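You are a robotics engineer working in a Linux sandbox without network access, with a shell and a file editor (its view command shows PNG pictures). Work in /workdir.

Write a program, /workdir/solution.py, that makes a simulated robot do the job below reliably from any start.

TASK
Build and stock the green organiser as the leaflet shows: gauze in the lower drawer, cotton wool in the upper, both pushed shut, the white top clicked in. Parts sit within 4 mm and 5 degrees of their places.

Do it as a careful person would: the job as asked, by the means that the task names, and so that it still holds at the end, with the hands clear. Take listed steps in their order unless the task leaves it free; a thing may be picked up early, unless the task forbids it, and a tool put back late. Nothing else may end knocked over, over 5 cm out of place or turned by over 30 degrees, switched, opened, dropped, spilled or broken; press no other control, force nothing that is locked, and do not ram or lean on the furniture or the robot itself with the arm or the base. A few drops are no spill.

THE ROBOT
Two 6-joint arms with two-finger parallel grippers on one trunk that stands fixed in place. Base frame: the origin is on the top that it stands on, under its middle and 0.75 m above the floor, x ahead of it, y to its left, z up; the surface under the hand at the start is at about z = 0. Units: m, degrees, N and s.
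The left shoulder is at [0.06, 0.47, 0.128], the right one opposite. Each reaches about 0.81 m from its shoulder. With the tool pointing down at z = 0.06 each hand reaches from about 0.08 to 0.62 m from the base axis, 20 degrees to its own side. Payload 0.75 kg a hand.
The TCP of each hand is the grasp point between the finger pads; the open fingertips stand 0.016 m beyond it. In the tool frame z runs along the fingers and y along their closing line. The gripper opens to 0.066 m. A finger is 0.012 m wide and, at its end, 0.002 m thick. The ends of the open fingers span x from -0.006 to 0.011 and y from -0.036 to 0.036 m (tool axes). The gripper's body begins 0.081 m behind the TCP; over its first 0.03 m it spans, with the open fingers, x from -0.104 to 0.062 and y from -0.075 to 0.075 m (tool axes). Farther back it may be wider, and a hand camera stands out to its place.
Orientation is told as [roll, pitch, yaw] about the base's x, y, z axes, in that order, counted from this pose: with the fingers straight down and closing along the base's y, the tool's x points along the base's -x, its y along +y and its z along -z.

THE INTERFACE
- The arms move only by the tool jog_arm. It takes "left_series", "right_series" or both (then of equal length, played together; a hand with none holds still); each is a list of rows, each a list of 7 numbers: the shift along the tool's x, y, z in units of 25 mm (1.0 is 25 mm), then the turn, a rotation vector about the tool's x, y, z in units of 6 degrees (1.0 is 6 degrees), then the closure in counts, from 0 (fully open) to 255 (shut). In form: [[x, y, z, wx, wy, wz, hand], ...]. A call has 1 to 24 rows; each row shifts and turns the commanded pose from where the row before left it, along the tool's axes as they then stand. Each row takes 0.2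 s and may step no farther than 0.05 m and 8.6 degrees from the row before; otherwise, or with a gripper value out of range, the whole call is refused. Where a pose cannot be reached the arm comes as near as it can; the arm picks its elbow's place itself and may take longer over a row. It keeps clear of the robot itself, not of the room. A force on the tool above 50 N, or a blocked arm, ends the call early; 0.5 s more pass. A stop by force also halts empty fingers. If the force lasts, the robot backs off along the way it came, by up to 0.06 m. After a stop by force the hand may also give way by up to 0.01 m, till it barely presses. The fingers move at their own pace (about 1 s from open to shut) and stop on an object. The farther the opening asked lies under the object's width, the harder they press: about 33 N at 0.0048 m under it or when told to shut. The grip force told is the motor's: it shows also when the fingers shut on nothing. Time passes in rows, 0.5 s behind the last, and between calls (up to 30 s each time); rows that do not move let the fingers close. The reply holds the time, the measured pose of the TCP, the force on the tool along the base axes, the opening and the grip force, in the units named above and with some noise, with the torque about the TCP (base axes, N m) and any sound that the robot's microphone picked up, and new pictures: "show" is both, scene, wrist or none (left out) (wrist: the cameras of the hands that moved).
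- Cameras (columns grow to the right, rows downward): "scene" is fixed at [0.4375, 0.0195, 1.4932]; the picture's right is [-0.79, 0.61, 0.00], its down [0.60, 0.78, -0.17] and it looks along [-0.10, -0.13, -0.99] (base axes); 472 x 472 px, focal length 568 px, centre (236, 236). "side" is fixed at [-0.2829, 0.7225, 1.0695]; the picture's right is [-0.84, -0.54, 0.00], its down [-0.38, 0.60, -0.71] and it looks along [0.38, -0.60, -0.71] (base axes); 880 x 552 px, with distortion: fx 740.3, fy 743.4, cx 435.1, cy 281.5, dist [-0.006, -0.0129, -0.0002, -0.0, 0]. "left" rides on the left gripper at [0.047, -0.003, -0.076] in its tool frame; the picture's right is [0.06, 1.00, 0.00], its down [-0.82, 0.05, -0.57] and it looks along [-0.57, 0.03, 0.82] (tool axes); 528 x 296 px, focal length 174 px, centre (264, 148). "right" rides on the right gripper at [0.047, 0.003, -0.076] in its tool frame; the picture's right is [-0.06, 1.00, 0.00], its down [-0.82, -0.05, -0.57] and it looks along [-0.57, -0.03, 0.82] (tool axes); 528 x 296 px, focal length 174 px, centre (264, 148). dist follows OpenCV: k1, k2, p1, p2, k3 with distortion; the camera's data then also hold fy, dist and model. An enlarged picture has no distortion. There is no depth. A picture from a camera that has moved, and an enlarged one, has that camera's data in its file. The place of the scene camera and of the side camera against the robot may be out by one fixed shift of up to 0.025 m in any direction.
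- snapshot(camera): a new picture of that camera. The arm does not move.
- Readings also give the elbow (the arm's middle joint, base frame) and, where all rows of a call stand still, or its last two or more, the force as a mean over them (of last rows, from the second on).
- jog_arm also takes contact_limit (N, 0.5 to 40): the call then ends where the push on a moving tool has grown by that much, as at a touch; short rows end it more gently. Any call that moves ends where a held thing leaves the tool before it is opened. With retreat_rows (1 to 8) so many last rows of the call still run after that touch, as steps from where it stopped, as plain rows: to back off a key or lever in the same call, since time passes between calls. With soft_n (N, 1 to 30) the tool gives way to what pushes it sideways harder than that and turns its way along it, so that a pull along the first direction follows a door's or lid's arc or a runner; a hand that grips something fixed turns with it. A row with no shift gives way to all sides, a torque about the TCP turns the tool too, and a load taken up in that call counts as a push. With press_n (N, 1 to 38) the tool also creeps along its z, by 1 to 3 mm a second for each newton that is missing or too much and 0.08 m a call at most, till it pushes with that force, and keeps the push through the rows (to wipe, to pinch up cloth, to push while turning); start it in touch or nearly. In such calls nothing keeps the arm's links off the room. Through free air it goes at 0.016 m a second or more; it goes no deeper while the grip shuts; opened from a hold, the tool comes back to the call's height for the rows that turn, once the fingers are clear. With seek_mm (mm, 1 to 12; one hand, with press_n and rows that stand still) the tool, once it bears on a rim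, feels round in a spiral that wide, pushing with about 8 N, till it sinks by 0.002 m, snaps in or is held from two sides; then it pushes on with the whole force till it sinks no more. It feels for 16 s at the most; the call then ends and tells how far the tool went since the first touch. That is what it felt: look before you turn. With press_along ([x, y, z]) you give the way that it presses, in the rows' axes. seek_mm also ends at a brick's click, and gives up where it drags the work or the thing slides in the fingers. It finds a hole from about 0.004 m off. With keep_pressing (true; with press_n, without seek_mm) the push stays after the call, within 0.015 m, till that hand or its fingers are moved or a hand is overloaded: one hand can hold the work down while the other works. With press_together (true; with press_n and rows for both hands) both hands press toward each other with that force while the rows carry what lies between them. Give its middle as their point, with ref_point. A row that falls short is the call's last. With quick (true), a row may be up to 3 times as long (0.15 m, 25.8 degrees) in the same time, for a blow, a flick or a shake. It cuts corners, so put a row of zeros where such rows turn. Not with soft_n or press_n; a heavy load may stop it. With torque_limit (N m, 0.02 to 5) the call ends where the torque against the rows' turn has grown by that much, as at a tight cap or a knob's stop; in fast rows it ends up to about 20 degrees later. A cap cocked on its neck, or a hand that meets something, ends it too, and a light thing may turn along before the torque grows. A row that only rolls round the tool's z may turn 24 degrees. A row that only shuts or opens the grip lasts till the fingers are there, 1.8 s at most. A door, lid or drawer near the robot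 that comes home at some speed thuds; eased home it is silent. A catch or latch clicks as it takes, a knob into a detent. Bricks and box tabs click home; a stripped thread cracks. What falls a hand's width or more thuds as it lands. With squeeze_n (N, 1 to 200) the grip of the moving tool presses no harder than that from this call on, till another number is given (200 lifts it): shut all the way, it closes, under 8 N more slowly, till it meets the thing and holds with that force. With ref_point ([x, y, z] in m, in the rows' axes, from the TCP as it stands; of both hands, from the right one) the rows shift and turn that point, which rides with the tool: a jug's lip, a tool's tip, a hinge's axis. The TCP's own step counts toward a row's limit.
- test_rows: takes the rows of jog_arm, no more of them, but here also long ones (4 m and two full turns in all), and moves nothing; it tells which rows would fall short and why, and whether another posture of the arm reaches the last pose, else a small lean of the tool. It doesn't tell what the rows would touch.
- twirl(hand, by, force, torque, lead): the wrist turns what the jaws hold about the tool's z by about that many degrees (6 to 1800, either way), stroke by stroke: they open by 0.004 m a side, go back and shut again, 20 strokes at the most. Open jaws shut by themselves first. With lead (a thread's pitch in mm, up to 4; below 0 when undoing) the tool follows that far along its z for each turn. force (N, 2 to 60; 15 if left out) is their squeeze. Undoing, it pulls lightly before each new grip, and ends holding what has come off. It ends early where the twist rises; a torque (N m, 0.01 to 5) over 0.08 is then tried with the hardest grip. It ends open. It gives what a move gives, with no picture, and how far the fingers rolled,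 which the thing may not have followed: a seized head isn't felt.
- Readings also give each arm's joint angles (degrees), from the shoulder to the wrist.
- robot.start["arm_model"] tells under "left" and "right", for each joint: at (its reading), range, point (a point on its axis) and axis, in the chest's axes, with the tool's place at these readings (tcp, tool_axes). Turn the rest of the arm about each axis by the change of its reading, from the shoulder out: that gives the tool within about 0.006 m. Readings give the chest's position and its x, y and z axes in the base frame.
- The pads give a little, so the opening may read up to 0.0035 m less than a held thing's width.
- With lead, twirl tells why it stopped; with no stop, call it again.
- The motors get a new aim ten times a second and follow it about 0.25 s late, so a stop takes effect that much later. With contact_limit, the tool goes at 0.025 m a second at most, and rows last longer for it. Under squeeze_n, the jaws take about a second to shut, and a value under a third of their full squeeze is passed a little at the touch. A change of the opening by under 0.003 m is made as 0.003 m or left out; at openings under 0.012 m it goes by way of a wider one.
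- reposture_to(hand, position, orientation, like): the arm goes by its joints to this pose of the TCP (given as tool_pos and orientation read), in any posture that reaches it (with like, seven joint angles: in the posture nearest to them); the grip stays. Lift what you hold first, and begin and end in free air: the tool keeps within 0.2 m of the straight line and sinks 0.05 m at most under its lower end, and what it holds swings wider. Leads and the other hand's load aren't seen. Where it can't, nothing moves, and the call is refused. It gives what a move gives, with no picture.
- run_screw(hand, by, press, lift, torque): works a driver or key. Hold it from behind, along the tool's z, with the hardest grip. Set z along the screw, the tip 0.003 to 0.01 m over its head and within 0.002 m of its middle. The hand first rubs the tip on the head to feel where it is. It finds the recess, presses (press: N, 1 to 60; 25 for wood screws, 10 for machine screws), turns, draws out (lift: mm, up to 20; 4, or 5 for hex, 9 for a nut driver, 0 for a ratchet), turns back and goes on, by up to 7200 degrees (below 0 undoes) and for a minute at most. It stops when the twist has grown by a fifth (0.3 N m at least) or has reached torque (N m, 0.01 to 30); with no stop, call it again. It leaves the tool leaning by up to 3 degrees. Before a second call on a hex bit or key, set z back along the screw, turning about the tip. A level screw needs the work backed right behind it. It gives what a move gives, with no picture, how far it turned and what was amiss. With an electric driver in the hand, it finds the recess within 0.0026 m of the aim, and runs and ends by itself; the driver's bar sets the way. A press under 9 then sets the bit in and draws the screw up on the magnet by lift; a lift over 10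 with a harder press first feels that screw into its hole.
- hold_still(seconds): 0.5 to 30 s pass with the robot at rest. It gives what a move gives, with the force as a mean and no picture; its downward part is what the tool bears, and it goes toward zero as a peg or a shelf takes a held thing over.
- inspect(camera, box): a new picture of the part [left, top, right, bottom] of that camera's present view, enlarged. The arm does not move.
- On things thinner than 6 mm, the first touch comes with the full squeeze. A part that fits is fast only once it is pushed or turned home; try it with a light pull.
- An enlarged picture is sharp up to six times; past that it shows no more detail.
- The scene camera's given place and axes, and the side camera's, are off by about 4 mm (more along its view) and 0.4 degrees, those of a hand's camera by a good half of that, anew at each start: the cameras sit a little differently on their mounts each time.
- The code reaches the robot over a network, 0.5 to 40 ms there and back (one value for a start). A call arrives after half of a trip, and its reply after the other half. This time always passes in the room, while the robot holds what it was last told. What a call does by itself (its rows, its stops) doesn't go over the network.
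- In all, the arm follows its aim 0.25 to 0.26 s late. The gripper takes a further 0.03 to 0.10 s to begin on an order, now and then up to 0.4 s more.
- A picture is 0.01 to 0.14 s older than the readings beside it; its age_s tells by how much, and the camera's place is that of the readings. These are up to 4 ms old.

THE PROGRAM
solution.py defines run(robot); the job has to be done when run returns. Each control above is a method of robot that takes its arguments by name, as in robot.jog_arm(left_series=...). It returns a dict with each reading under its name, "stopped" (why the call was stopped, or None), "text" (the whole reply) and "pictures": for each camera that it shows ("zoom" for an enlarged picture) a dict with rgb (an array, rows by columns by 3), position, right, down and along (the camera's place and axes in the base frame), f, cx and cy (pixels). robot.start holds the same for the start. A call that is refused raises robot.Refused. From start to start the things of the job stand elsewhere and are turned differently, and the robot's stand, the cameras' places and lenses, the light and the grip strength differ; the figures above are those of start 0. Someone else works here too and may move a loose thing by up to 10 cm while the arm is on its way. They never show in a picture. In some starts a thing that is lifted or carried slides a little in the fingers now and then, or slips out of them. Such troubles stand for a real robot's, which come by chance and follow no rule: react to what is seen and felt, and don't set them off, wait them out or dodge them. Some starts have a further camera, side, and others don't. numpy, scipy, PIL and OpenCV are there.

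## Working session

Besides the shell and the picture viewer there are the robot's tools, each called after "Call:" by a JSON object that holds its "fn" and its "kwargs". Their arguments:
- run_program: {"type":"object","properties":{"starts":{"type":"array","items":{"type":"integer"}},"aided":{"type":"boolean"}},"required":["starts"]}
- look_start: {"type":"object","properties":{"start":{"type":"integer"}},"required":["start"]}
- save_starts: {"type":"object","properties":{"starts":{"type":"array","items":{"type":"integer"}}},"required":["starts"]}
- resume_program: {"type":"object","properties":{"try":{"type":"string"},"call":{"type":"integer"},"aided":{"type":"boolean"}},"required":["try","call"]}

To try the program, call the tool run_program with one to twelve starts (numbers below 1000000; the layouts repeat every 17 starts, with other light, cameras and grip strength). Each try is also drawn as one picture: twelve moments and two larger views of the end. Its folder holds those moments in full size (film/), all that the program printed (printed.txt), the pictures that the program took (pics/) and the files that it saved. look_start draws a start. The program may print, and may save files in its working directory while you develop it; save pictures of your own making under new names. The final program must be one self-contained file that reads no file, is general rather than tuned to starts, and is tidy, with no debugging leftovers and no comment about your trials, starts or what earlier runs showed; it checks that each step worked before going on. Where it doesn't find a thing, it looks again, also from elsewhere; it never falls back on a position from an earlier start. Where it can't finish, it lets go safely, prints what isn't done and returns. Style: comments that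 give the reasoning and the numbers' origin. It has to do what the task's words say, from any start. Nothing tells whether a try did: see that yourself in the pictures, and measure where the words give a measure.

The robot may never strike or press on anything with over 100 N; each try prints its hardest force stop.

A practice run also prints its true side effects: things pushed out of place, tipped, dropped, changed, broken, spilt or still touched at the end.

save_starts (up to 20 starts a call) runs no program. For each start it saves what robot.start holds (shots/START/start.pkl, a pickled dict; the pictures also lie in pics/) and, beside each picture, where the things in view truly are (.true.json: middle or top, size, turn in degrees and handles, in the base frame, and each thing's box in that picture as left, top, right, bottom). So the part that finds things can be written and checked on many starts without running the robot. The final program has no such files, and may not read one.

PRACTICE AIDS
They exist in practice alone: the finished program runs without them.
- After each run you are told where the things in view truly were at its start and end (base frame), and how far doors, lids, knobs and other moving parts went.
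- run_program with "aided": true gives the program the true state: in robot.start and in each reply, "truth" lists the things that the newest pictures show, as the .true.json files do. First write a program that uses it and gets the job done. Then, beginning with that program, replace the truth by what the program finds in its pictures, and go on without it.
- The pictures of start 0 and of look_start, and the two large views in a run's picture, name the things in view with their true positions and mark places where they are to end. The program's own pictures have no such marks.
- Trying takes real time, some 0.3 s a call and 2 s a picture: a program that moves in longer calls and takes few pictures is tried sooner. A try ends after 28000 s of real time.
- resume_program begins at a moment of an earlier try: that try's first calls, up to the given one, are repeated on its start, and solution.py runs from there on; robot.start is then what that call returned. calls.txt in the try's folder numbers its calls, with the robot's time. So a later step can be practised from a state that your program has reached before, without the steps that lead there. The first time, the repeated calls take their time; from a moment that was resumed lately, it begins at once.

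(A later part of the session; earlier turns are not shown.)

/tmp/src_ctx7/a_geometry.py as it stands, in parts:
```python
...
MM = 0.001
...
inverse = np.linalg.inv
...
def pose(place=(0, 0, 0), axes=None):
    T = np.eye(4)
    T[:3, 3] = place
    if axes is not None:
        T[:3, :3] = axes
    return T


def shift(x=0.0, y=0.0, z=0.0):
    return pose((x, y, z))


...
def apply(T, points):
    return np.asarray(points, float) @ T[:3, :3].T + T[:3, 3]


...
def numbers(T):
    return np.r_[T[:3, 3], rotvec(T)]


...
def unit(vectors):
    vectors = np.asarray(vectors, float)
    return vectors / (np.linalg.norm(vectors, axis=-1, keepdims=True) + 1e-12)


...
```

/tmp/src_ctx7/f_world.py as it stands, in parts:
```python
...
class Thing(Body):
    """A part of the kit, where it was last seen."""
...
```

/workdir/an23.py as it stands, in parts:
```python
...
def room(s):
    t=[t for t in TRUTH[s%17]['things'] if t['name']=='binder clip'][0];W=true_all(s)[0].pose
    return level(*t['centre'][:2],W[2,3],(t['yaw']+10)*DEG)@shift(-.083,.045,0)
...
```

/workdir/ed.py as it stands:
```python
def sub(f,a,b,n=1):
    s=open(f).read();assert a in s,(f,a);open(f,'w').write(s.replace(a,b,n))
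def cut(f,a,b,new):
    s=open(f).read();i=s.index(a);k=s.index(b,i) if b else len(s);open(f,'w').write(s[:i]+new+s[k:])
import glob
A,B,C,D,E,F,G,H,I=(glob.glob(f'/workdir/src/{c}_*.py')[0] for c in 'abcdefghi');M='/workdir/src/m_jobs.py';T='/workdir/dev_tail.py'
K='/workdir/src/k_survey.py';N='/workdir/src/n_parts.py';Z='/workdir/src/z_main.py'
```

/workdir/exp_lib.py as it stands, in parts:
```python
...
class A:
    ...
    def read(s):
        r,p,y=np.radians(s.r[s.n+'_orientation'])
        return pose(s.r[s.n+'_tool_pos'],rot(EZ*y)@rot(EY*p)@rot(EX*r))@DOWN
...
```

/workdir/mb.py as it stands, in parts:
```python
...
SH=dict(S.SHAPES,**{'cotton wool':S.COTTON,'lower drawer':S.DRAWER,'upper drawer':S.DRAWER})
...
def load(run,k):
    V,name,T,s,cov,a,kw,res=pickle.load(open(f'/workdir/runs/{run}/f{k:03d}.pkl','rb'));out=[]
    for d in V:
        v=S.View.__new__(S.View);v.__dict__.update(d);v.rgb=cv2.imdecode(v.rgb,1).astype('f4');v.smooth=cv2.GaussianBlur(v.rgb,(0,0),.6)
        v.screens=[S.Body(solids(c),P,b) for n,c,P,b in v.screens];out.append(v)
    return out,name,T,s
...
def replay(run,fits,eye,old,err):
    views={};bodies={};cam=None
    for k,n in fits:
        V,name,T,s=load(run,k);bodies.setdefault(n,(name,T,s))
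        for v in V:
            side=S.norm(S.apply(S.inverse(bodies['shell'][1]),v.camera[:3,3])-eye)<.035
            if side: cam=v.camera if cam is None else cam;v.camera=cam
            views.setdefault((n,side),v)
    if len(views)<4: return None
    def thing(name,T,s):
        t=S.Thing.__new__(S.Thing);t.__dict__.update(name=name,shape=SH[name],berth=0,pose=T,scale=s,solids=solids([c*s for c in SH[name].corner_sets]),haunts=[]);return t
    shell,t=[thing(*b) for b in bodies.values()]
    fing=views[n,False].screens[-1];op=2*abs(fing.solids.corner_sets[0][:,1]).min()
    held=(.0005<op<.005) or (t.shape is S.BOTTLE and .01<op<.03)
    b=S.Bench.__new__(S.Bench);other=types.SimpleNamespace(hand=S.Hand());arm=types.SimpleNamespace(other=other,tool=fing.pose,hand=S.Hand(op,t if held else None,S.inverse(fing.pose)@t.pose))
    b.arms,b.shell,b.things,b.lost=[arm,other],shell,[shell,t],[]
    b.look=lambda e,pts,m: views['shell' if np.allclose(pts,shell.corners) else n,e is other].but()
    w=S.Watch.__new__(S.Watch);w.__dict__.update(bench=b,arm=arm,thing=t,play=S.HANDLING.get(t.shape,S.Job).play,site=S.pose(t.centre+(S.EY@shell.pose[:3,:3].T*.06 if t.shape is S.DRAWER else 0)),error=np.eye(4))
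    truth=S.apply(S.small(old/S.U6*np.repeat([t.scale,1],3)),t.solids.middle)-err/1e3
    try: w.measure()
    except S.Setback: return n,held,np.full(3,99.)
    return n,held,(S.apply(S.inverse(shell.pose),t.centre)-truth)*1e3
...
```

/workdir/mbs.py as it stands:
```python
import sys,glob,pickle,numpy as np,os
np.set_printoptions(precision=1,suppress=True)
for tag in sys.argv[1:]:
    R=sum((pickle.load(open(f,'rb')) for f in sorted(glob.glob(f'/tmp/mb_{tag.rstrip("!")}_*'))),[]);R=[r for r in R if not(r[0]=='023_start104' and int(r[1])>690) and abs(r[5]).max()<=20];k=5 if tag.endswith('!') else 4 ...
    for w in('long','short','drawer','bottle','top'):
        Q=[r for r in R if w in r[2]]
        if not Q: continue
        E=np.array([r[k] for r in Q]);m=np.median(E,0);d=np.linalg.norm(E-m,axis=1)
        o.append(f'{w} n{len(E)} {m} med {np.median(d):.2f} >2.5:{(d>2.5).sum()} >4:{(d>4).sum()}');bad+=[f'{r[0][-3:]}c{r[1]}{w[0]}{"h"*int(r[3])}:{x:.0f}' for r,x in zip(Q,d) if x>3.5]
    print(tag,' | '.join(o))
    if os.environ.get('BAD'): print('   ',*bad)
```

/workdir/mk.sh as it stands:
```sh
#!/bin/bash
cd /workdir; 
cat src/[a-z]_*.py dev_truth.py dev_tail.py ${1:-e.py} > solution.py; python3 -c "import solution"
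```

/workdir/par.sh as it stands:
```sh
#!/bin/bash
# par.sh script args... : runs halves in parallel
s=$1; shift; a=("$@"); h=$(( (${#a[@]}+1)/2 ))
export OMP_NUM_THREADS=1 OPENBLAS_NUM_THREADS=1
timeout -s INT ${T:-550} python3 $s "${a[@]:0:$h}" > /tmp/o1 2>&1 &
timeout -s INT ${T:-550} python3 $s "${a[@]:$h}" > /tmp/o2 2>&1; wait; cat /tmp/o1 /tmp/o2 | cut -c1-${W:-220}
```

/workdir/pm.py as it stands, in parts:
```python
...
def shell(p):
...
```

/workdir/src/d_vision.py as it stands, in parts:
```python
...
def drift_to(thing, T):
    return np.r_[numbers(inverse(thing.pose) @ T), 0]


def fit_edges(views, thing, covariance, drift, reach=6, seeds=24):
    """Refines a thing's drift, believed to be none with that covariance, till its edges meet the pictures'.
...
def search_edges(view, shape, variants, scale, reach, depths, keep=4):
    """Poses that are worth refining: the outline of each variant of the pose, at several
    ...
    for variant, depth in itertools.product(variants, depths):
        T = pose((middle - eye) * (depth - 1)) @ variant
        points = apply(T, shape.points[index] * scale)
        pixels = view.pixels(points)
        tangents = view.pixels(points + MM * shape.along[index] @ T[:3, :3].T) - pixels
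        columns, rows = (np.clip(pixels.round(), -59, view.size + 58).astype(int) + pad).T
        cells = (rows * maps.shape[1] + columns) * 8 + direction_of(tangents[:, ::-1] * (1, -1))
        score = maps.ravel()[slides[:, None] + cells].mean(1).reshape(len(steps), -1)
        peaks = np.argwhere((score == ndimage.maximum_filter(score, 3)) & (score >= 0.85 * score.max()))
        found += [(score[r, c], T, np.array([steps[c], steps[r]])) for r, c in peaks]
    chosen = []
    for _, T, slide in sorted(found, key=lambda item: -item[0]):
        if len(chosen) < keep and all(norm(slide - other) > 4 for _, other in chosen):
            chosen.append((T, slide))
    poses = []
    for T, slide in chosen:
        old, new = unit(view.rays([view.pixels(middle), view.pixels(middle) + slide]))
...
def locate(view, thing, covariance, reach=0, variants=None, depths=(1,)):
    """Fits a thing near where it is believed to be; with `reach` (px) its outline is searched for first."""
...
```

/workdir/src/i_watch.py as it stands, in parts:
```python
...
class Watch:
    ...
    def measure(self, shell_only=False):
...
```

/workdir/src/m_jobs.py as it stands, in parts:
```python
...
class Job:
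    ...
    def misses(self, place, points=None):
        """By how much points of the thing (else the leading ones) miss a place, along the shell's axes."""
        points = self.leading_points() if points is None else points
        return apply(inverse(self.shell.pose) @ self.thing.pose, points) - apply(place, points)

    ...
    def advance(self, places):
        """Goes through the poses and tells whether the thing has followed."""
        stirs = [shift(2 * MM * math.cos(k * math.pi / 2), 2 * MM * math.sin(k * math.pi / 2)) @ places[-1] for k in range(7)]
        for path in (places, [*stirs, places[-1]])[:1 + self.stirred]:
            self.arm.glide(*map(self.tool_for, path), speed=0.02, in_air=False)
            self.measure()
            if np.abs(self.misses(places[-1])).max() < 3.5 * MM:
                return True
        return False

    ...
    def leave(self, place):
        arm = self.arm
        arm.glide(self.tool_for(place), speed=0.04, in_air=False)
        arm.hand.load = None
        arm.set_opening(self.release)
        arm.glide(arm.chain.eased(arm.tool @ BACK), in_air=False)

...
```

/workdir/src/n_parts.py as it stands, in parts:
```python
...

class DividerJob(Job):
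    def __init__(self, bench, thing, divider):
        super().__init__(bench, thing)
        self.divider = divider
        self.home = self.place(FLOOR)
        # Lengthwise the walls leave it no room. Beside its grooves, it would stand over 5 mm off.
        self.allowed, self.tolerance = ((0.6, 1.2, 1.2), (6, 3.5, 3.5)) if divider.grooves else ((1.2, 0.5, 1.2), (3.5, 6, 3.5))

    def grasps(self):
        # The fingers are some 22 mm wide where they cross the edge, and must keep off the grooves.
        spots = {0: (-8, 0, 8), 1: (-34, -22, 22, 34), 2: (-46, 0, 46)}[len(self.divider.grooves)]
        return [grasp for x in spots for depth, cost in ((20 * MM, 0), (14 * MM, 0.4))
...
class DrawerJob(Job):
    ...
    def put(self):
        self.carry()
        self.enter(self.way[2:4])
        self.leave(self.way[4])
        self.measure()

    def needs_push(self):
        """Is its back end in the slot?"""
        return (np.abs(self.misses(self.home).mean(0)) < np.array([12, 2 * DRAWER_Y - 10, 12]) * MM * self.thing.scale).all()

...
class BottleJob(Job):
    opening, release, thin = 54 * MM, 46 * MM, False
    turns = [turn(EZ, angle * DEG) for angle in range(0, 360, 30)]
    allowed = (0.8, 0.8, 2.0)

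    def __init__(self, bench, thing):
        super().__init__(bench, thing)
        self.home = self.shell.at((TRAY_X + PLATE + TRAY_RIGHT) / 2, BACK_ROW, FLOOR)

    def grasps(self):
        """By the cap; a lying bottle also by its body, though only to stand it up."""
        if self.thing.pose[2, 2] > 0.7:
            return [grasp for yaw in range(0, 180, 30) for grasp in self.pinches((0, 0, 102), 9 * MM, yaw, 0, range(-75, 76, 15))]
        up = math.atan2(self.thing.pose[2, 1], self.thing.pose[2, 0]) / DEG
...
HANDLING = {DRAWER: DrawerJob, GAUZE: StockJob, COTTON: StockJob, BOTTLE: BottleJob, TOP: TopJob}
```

View /workdir/v/a.png

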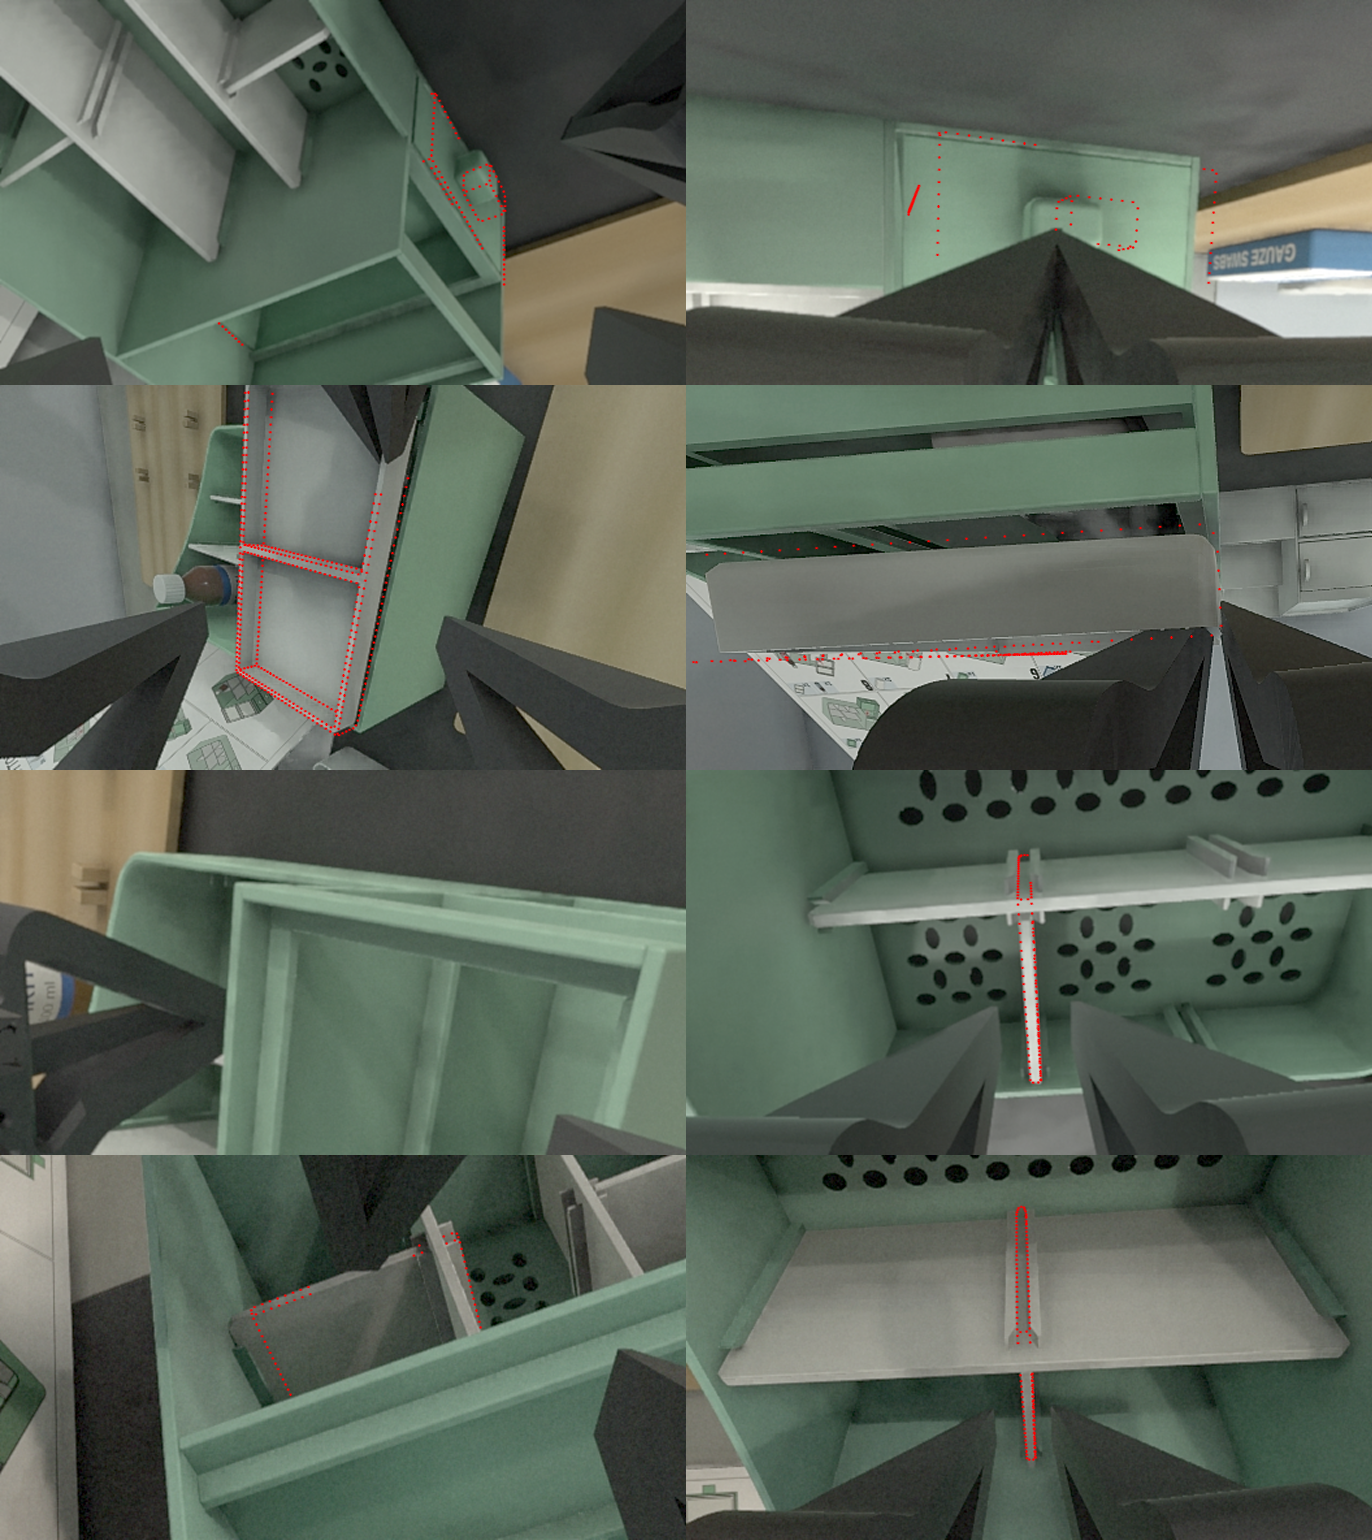

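```bash
cd /workdir && PYTHONPATH=. python3 - <<'E'
from ed import *
sub(N,'''class DividerJob(Job):
''','''class DividerJob(Job):
    play = (((0.8, 2, 3), (2, 1, 1)), ((0, 6, 9), (6, 1, 4)))   # lengthwise the walls leave it no room

''')
sub(N,"        # Lengthwise the walls leave it no room. Beside its grooves, it would stand over 5 mm off.\n","        # Beside its grooves, it would stand over 5 mm off.\n")
sub(N,'''    allowed = (0.8, 0.8, 2.0)
''','''    allowed = (0.8, 0.8, 2.0)
    play = (((3, 3, 0.7), 0.4), ((9, 9, 0), (3, 3, 0)))   # it stands on the floor
''')
sub(N,'''        self.leave(self.way[4])
        self.measure()

    def is_home(self):
        """Nothing''','''        self.leave(self.way[4])
        self.thing.pose = self.shell.pose @ shift(*self.misses(self.home).mean(0)[:2]) @ self.home
        self.measure()

    def is_home(self):
        """Nothing''')
sub(D,'''        peaks = np.argwhere(''','''        score *= 1 - 0.15 * np.add.outer(steps ** 2, steps ** 2) / reach ** 2   # along a straight edge, all slides do alike
        peaks = np.argwhere(''')
sub(M,'''            if np.abs(self.misses(places[-1])).max() < 3.5 * MM:
''','''            misses = self.misses(places[-1])
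            if np.abs(misses - np.outer((misses @ onward).clip(0), onward)).max() < 3.5 * MM:
''')
sub(M,'''        stirs = [shift(2''','''        onward = unit(places[-1][:3, 3] - self.way[1][:3, 3]).round()
        stirs = [shift(2''')
sub(M,'tells whether the thing has followed."""','tells whether the thing has got that far."""')
sub('mb.py',"S.HANDLING.get(t.shape,S.Job).play","S.HANDLING.get(t.shape,S.DividerJob).play")
sub('mb.py',"    try: w.measure()\n","    if t.shape is S.BOTTLE and not held: t.pose=shell.pose@S.shift(*S.apply(S.inverse(shell.pose),t.centre)[:2],.0022*t.scale)\n    try: w.measure()\n")
E
./mk.sh; cat > an40.py <<'E'
from mb import *
for run in sys.argv[1:]:
    n=0
    for l in open(f'/workdir/runs/{run}/printed.txt').read().split('] take')[:-1]:
        for m in re.findall(r'\] fit (\d+) ([^:*]+)\*: match ([\d.]+) sup \d+ ev (-?\d+)',l.split('] plan')[-1])[:1]:
            k=int(m[0]);V,name,T,s=load(run,k);_,_,_,_,cov,a,kw,res=pickle.load(open(f'/workdir/runs/{run}/f{k:03d}.pkl','rb'))
            f=S.locate(V[0],S.Thing(name,SH[name],T,s),cov,*a,**kw);d=S.numbers(S.inverse(res)@f.pose)*S.U6
            if abs(d[:3]).max()>2.5: print(run,m,f'{f.match:.2f} {f.evidence:.0f}',(S.numbers(S.inverse(T)@res)*S.U6)[:3].round(),(f.drift[:3]*1e3).round())
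E
./par.sh an40.py $(ls runs | grep '^02[34]'); for p in .02,.2,.2 .01,.2,.2 .02,.2,.5; do P=$p ONLY=bottle TAG=b$p ./par.sh mb.py $(ls runs | grep '^02[34]'); BAD=1 python3 mbs.py b$p; done; python3 - <<'E'
import glob,pickle,numpy as np
R=sum((pickle.load(open(f,'rb')) for f in sorted(glob.glob('/tmp/mb_b.02,.2,.2_*'))),[])
print([r[4][:2].round(1).tolist() for r in R if not r[3]])
E
```

```text
023_start104 ('131', 'tall short divider', '0.40', '14') 0.40 12 [-8. -3. -1.] [ 1. -5. -1.]
023_start109 ('117', 'left short divider', '0.44', '11') 0.46 15 [ 5.  5. -0.] [ 0.  5. -0.]
023_start118 ('088', 'left short divider', '0.48', '10') 0.50 11 [-5.  1. -1.] [ 3.  1. -2.]
024_start110 ('122', 'left short divider', '0.81', '30') 0.88 34 [ 5. -0.  1.] [-0.  0.  1.]
024_start135 ('067', 'low long divider', '0.73', '62') 0.60 36 [-14.  -4.   1.] [-3. -2.  3.]
024_start135 ('089', 'left short divider', '0.53', '20') 0.55 23 [-4.  5.  0.] [ 1.  5. -0.]
b.02,.2,.2 bottle n80 [ 1.   1.3 -0.5] med 17.45 >2.5:74 >4:59
    102c541b:170 102c544b:170 102c550b:170 104c605b:170 104c608b:170 104c611b:170 104c615b:4 109c678b:170 109c682b:170 109c689b:4 109c692b:5 109c718b:170 109c721b:170 109c725b:170 109c739b:4 118c514b:170 118c517b:170 118c520b:170 118c528b:5 118c571b:170 118c574b:170 118c578b:4 103c587b:170 103c592b:170 103c605b:4 103c637b:170 103c642b:170 103c651b:170 103c656b:14 103c661b:12 107c726b:170 107c731b:170 107c740b:16 107c745b:12 107c757b:4 107c775b:170 107c780b:170 107c788b:170 107c793b:16 110c680b:170 110c685b:170 110c694b:170 110c699b:16 110c704b:16 110c709b:170 110c719b:6 110c723b:6 110c731b:11 110c740b:11 111c598b:170 111c603b:170 111c610b:11 111c622b:4 135c657b:170 135c662b:170 135c671b:170 135c680b:17 135c685b:17 135c689b:17 135c697b:12 135c724b:170 135c730b:170 135c736b:170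 135c744b:17 135c748b:18
b.01,.2,.2 bottle n80 [ 0.9  1.1 -0.4] med 17.27 >2.5:73 >4:61
    102c541b:171 102c544b:171 102c550b:171 104c605b:171 104c608b:171 104c611b:171 104c615b:7 109c678b:171 109c682b:171 109c689b:4 109c692b:4 109c718b:171 109c721b:171 109c725b:171 109c739b:4 118c514b:171 118c517b:171 118c520b:171 118c528b:5 118c571b:171 118c574b:171 118c578b:4 103c587b:171 103c592b:171 103c600b:7 103c605b:7 103c637b:171 103c642b:171 103c651b:171 103c656b:13 103c661b:12 107c726b:171 107c731b:171 107c740b:15 107c745b:11 107c757b:4 107c775b:171 107c780b:171 107c788b:171 107c793b:16 110c680b:171 110c685b:171 110c694b:171 110c699b:16 110c704b:15 110c709b:171 110c719b:8 110c723b:8 110c731b:10 110c740b:11 111c598b:171 111c603b:171 111c610b:13 111c622b:4 135c657b:171 135c662b:171 135c671b:171 135c680b:17 135c685b:17 135c689b:17 135c697b:14 135c724b:171 135c730b:171 135c736b:171 135c744b:17 135c748b:17
b.02,.2,.5 bottle n80 [ 1.1  1.2 -0.2] med 17.46 >2.5:76 >4:65
    102c541b:170 102c544b:170 102c550b:170 104c605b:170 104c608b:170 104c611b:170 104c615b:5 104c618b:4 109c678b:170 109c682b:170 109c689b:5 109c692b:5 109c718b:170 109c721b:170 109c725b:170 109c732b:4 109c739b:4 118c514b:170 118c517b:170 118c520b:170 118c528b:6 118c571b:170 118c574b:170 118c578b:4 118c584b:4 103c587b:170 103c592b:170 103c600b:4 103c605b:4 103c637b:170 103c642b:170 103c651b:170 103c656b:14 103c661b:12 107c726b:170 107c731b:170 107c740b:15 107c745b:12 107c757b:4 107c775b:170 107c780b:170 107c788b:170 107c793b:16 110c680b:170 110c685b:170 110c694b:170 110c699b:17 110c704b:16 110c709b:170 110c719b:7 110c723b:8 110c731b:11 110c740b:12 111c598b:170 111c603b:170 111c610b:11 111c622b:4 135c657b:170 135c662b:170 135c671b:170 135c680b:17 135c685b:17 135c689b:17 135c697b:13 135c724b:170 135c730b:170 135c736b:170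 135c744b:18 135c748b:18
[[99.0, 99.0], [99.0, 99.0], [99.0, 99.0], [-0.6, 1.3], [-1.0, 1.0], [99.0, 99.0], [99.0, 99.0], [99.0, 99.0], [1.3, 1.6], [1.2, 0.8], [0.8, 1.2], [99.0, 99.0], [99.0, 99.0], [0.1, 0.5], [-1.6, 0.7], [-1.4, 0.1], [99.0, 99.0], [99.0, 99.0], [99.0, 99.0], [-2.0, 1.2], [-2.1, -0.1], [99.0, 99.0], [99.0, 99.0], [99.0, 99.0], [0.4, -0.4], [-1.5, -0.1], [99.0, 99.0], [99.0, 99.0], [-0.7, 0.3], [-1.7, -0.6], [99.0, 99.0], [99.0, 99.0], [-1.1, 0.1], [-0.9, 0.8], [-1.3, 0.4], [99.0, 99.0], [99.0, 99.0], [99.0, 99.0], [-2.0, -1.7], [-1.9, -2.0], [-0.6, -0.9], [99.0, 99.0], [99.0, 99.0], [-2.0, -0.0], [-1.1, 0.4], [-2.1, -0.6], [99.0, 99.0], [99.0, 99.0], [99.0, 99.0], [-1.7, 0.3], [-1.5, 0.5], [99.0, 99.0], [99.0, 99.0], [99.0, 99.0], [0.5, 0.4], [-0.5, 0.3], [99.0, 99.0], [0.4, -0.2], [0.5, -0.1], [0.8, 0.2], [0.5, 0.4], [-0.1, -0.8], [99.0, 99.0], [99.0, 99.0], [-1.7, 0.1], [-2.4, 0.3], [99.0, 99.0], [99.0, 99.0], [99.0, 99.0], [-0.2, 0.8], [-3.0, 0.6], [-3.2, 0.6], [-1.4, 0.5], [-1.1, 0.4], [99.0, 99.0], [99.0, 99.0], [99.0, 99.0], [-0.3, 0.9], [-0.2, 0.9], [-0.1, 0.9]]
```

```bash
cd /workdir && sed -i 's/fing=views\[n,False\]/fing=views[n,True]/' mb.py; cat > an41.py <<'E'
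from mb import *
run,k='024_start135',65
V,name,T,s=load(run,k);_,_,_,_,cov,a,kw,res=pickle.load(open(f'/workdir/runs/{run}/f{k:03d}.pkl','rb'));t=S.Thing(name,SH[name],T,s);v=V[0]
true=pickle.load(open(f'/workdir/runs/{run}/f068.pkl','rb'))[-1]
for st in [T,*S.search_edges(v,t.shape,[T],s,30,(1,)),true,T@S.shift(0,.005)]:
    f=S.fit_edges([v],t,cov,S.drift_to(t,st));print((S.drift_to(t,st)[:6]*S.U6).round(1),(f.drift[:6]*S.U6).round(1),f'{f.match:.2f} {f.evidence:.0f}')
E
python3 an41.py; for p in .02,.2,.2 .01,.2,.2; do P=$p ONLY=bottle TAG=b$p ./par.sh mb.py $(ls runs | grep '^02[34]'); BAD=1 python3 mbs.py b$p | cut -c1-400; done; python3 - <<'E'
import glob,pickle,numpy as np
R=sum((pickle.load(open(f,'rb')) for f in sorted(glob.glob('/tmp/mb_b.02,.2,.2_*'))),[])
print([r[4][:2].round(1).tolist() for r in R if not r[3]][:20])
E
```

```text
[ 0.  0.  0. -0.  0.  0.] [ 0.   2.9 -0.5  0.5  0.1 -0.2] 0.49 49
[ 0.2  2.8  0.   0.7 -0.  -0. ] [ 0.   2.9 -0.2  0.5  0.1 -0.2] 0.48 48
[ 0.3  3.7 -0.6 -0.1 -1.  -0. ] [ 0.1  2.6 -0.9 -3.5 -0.1 -0.2] 0.77 122
[ 0.  5.  0. -0.  0.  0.] [ 0.1  2.6 -0.9 -3.5 -0.1 -0.2] 0.77 121
b.02,.2,.2 bottle n80 [-0.7  0.4 -1.5] med 1.44 >2.5:7 >4:3
    104c605bh:4 103c600bh:7 110c719bh:5 135c680bh:4
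b.01,.2,.2 bottle n80 [-0.7  0.4 -1.1] med 1.35 >2.5:9 >4:4
    104c605bh:4 109c692bh:4 103c600bh:11 110c719bh:6 135c680bh:4 135c685bh:4 135c689bh:4 135c697bh:5
[[-1.0, 1.0], [0.8, 1.2], [-1.4, 0.1], [-2.1, -0.1], [-1.5, -0.1], [-1.7, -0.6], [-1.3, 0.4], [-0.6, -0.9], [-2.1, -0.6], [-1.5, 0.5], [-0.1, -0.8], [-2.4, 0.3], [-1.1, 0.4], [-0.1, 0.9]]
```

```bash
cd /workdir && wc -l src/*.py dev_tail.py && cat mk.sh && grep -n "G_BOTTLE\|G_MM\|NOISE" -r src dev_tail.py *.py | grep -v "^solution.py" | head -20
```

```text
   119 src/a_geometry.py
   175 src/b_shapes.py
   153 src/c_models.py
   283 src/d_vision.py
   102 src/e_body.py
    65 src/f_world.py
   316 src/g_arm.py
   145 src/h_bench.py
   119 src/i_watch.py
   192 src/k_survey.py
   347 src/m_jobs.py
   320 src/n_parts.py
    55 src/z_main.py
   158 dev_tail.py
  2549 total
#!/bin/bash
cd /workdir; 
cat src/[a-z]_*.py dev_truth.py dev_tail.py ${1:-e.py} > solution.py; python3 -c "import solution"
src/i_watch.py:93:        growth = G_BOTTLE if body.shape is BOTTLE else G_MM * MM / norm(body.solids.high - body.solids.low)
src/i_watch.py:94:        expected = rates @ spread @ rates.T + np.kron(np.eye(2), doubt(NOISE, NOISE / 2, growth, body.solids.middle))
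dev_tail.py:8:G_BOTTLE, G_MM, NOISE = eval(os.environ.get('P', '.02,.2,.2'))
dev_tail.py:8:G_BOTTLE, G_MM, NOISE = eval(os.environ.get('P', '.02,.2,.2'))
```

```bash
cd /workdir && cat src/i_watch.py
```

```text
# --------------------------------------------------------------------------------------
# Looking closely
# --------------------------------------------------------------------------------------

def vantage(arm, things, points, gauge, slants, screens, reserved=()):
    """Brings an arm's camera to where the things' edges tell most about the places of the points."""
    lens, obstacles = arm.bench.lenses[arm.name], arm.bench.bodies() + list(reserved)
    postures = [arm.joints]
    for distances, angles in (((0.19, 0.3), slants), ((0.22, 0.42), slants), ((0.2, 0.42), (10, 70))):
        if len(postures) < 30:
            more = arm.viewpoints(points.mean(0), distances, angles, 1500)[:250]
            postures += list(more[arm.is_free(more, obstacles, Hand())][:50])

    def cost(q):
        tool = arm.chain.tool(q)
        view = lens.but(camera=tool @ arm.mount, screens=[*screens, *things, Body(fingers(66), tool, 3 * MM)])
        variance = 0.0
        for thing in things:
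            seen = view.without(thing).edges(thing.shape, thing.pose, thing.scale)
            weight, motion = edge_motion(view, thing.shape, thing.pose, thing.scale, *seen)
            covariance = inverse((motion.T * weight) @ motion * 4 + inverse(doubt(5, 3, 0.003)))[:6, :6]
            for point in points:
                rates = gauge.T @ adjoint(pose(-point) @ thing.pose)[:3]
                variance += np.trace(rates @ covariance @ rates.T)
        return math.log(variance) / 2 + 0.3 * arm.strain(q) + 0.4 * math.sqrt(sweep(q, arm.joints))

    postures = sorted(postures, key=cost)[:10]
    if not reserved:
        arm.other.give_way(arm.bodies(postures[0], Hand(), 10 * MM))
    arm.travel_to_any(postures, reserved)
    arm.set_opening(FULL_OPENING)


def examine(bench, thing, T):
    """Tells whether a lost thing is at about that pose, and if so notes it exactly, tilt included."""
    shell, guess = bench.shell, thing.placed(T)
    arm = bench.free_arm(guess.centre)
    try:
        vantage(arm, [guess], guess.corners, np.eye(3), (15, 45), bench.things + bench.fixtures)
    except Setback:
        return False
    view = bench.look(arm, guess.corners, 25 * MM)
    if bench.in_shell(guess) and shell in bench.things:
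        relative = inverse(shell.pose) @ T
        bench.move_shell(locate(view, shell, doubt(3, 0.6), 30).pose)
        guess.pose = shell.pose @ relative
    covariance = doubt((10, 10, 5), (0.3, 0.3, 6) if thing is shell else (5, 5, 6), about=thing.solids.middle)
    # From afar, a drawer's two ends may be mistaken for each other.
    guesses = [guess.placed(guess.pose @ turned) for turned in HALF_TURNS[:1 + (thing.shape is DRAWER)]]
    fit = max((locate(view, guess, covariance, 50, guess.yawed(6, 6), (0.96, 1, 1.04)) for guess in guesses), key=lambda fit: fit.evidence)
    if fit.match < 0.42 or fit.support < 25:
        return False
    if thing is shell:
        bench.move_shell(fit.pose)
    thing.pose = fit.pose
    bench.lost.remove(thing)
    bench.things.append(thing)
    return True


class Watch:
    """Measures a thing against the shell while an arm puts it in. The other arm's camera sees both from
    the side. Poses are kept as the working arm has them; what the two arms differ by is found as well."""

    def __init__(self, job, place, postures, points, gauge):
        """The view is chosen for the thing at `place` and the arm in the first of its postures."""
        arm, thing = job.arm, job.thing
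        self.bench, self.arm, self.thing, self.play = job.bench, arm, thing, job.play
        self.site, self.error = pose(apply(place, points).mean(0)), np.eye(4)
        vantage(arm.other, [thing.placed(place), self.bench.shell], apply(place, points), gauge, job.slants,
                self.bench.bodies(but=thing) + arm.bodies(postures[0]), arm.bodies([arm.joints, *postures], arm.hand, 15 * MM))

    def doubts(self, body):
        """How far off a body is as a rule, how far if it has been pushed or has slid, and variants for that case."""
        arm = self.arm
        if body is self.bench.shell:
            return doubt((3, 3, 2), (0.4, 0.4, 1.2))[:6, :6], doubt((20, 20, 0), (0, 0, 5))[:6, :6], body.yawed(9, 3)
        if body is not arm.hand.load:
            usual, jump = (doubt(*spread, about=body.solids.middle)[:6, :6] for spread in self.play)
            return usual, jump, body.yawed(10, 5)
        carry = adjoint(inverse(arm.hand.grip))   # between the pads it can slide and swivel, but hardly anything else
        usual, jump = (carry @ doubt(*spread)[:6, :6] @ carry.T for spread in (((3, 1, 3), (2, 3, 1.5)), ((10, 0, 10), (2, 15, 0))))
        return usual, jump, swivelled(body.pose, arm.tool[:3, 3], arm.tool[:3, 1], range(-25, 26, 5))

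    def attempt(self, body, views, spread, *search):
        """Returns a body's fit, the steps that it calls for (of the shell, the thing and the error) and their covariance."""
        rates = np.vstack([np.eye(7, 6) @ np.hstack([
            adjoint(inverse(body.pose) @ self.bench.shell.pose) * (body not in self.bench.loose), np.eye(6) * (body is self.thing),
            -adjoint(inverse(body.pose) @ self.site) * by_other_arm]) for by_other_arm in (1, 0)])
        # The models' sizes are good to 0.2 mm, but the outline of glass is vague.
        growth = G_BOTTLE if body.shape is BOTTLE else G_MM * MM / norm(body.solids.high - body.solids.low)
        expected = rates @ spread @ rates.T + np.kron(np.eye(2), doubt(NOISE, NOISE / 2, growth, body.solids.middle))
        fit, part = triangulate(views, body, expected, *search)
        gain = spread @ rates[part].T @ inverse(expected[part, part])
        return fit, (gain @ fit.drift).reshape(3, 6), spread - gain @ (expected[part, part] - fit.covariance) @ gain.T

    def measure(self, shell_only=False):
        bench, arm, thing, shell = self.bench, self.arm, self.thing, self.bench.shell
        spread = block_diag(self.doubts(shell)[0], self.doubts(thing)[0], doubt(3, 0.8)[:6, :6])
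        for body in [shell] if shell_only else [shell, thing]:
            views = [bench.look(eye, body.corners, 25 * MM) for eye in (arm.other, arm)]
            views[0].camera = self.error @ views[0].camera
            _, jump, variants = self.doubts(body)
            wider = spread + block_diag(jump * (body is shell), jump * (body is thing), 0 * jump)
            fit, steps, spread = self.attempt(body, views, spread)
            if fit.match < 0.7 and fit.evidence < 200:
                far = self.attempt(body, views, wider, 60, variants, (0.95, 1, 1.05))
                if far[0].is_sound and far[0].evidence > 1.2 * fit.evidence + 5:
                    fit, steps, spread = far
            if not fit.is_sound or fit.evidence < 25 * (body is shell):
                bench.lose(body)
                raise Setback(f"the {body.name} is not where it should be")
            bench.move_shell(shell.pose @ small(steps[0]))
            thing.pose = thing.pose @ small(steps[1])
            self.error = self.site @ small(steps[2]) @ inverse(self.site) @ self.error
        if arm.hand.load and not shell_only:
            arm.hand.grip = inverse(arm.tool) @ thing.pose
```

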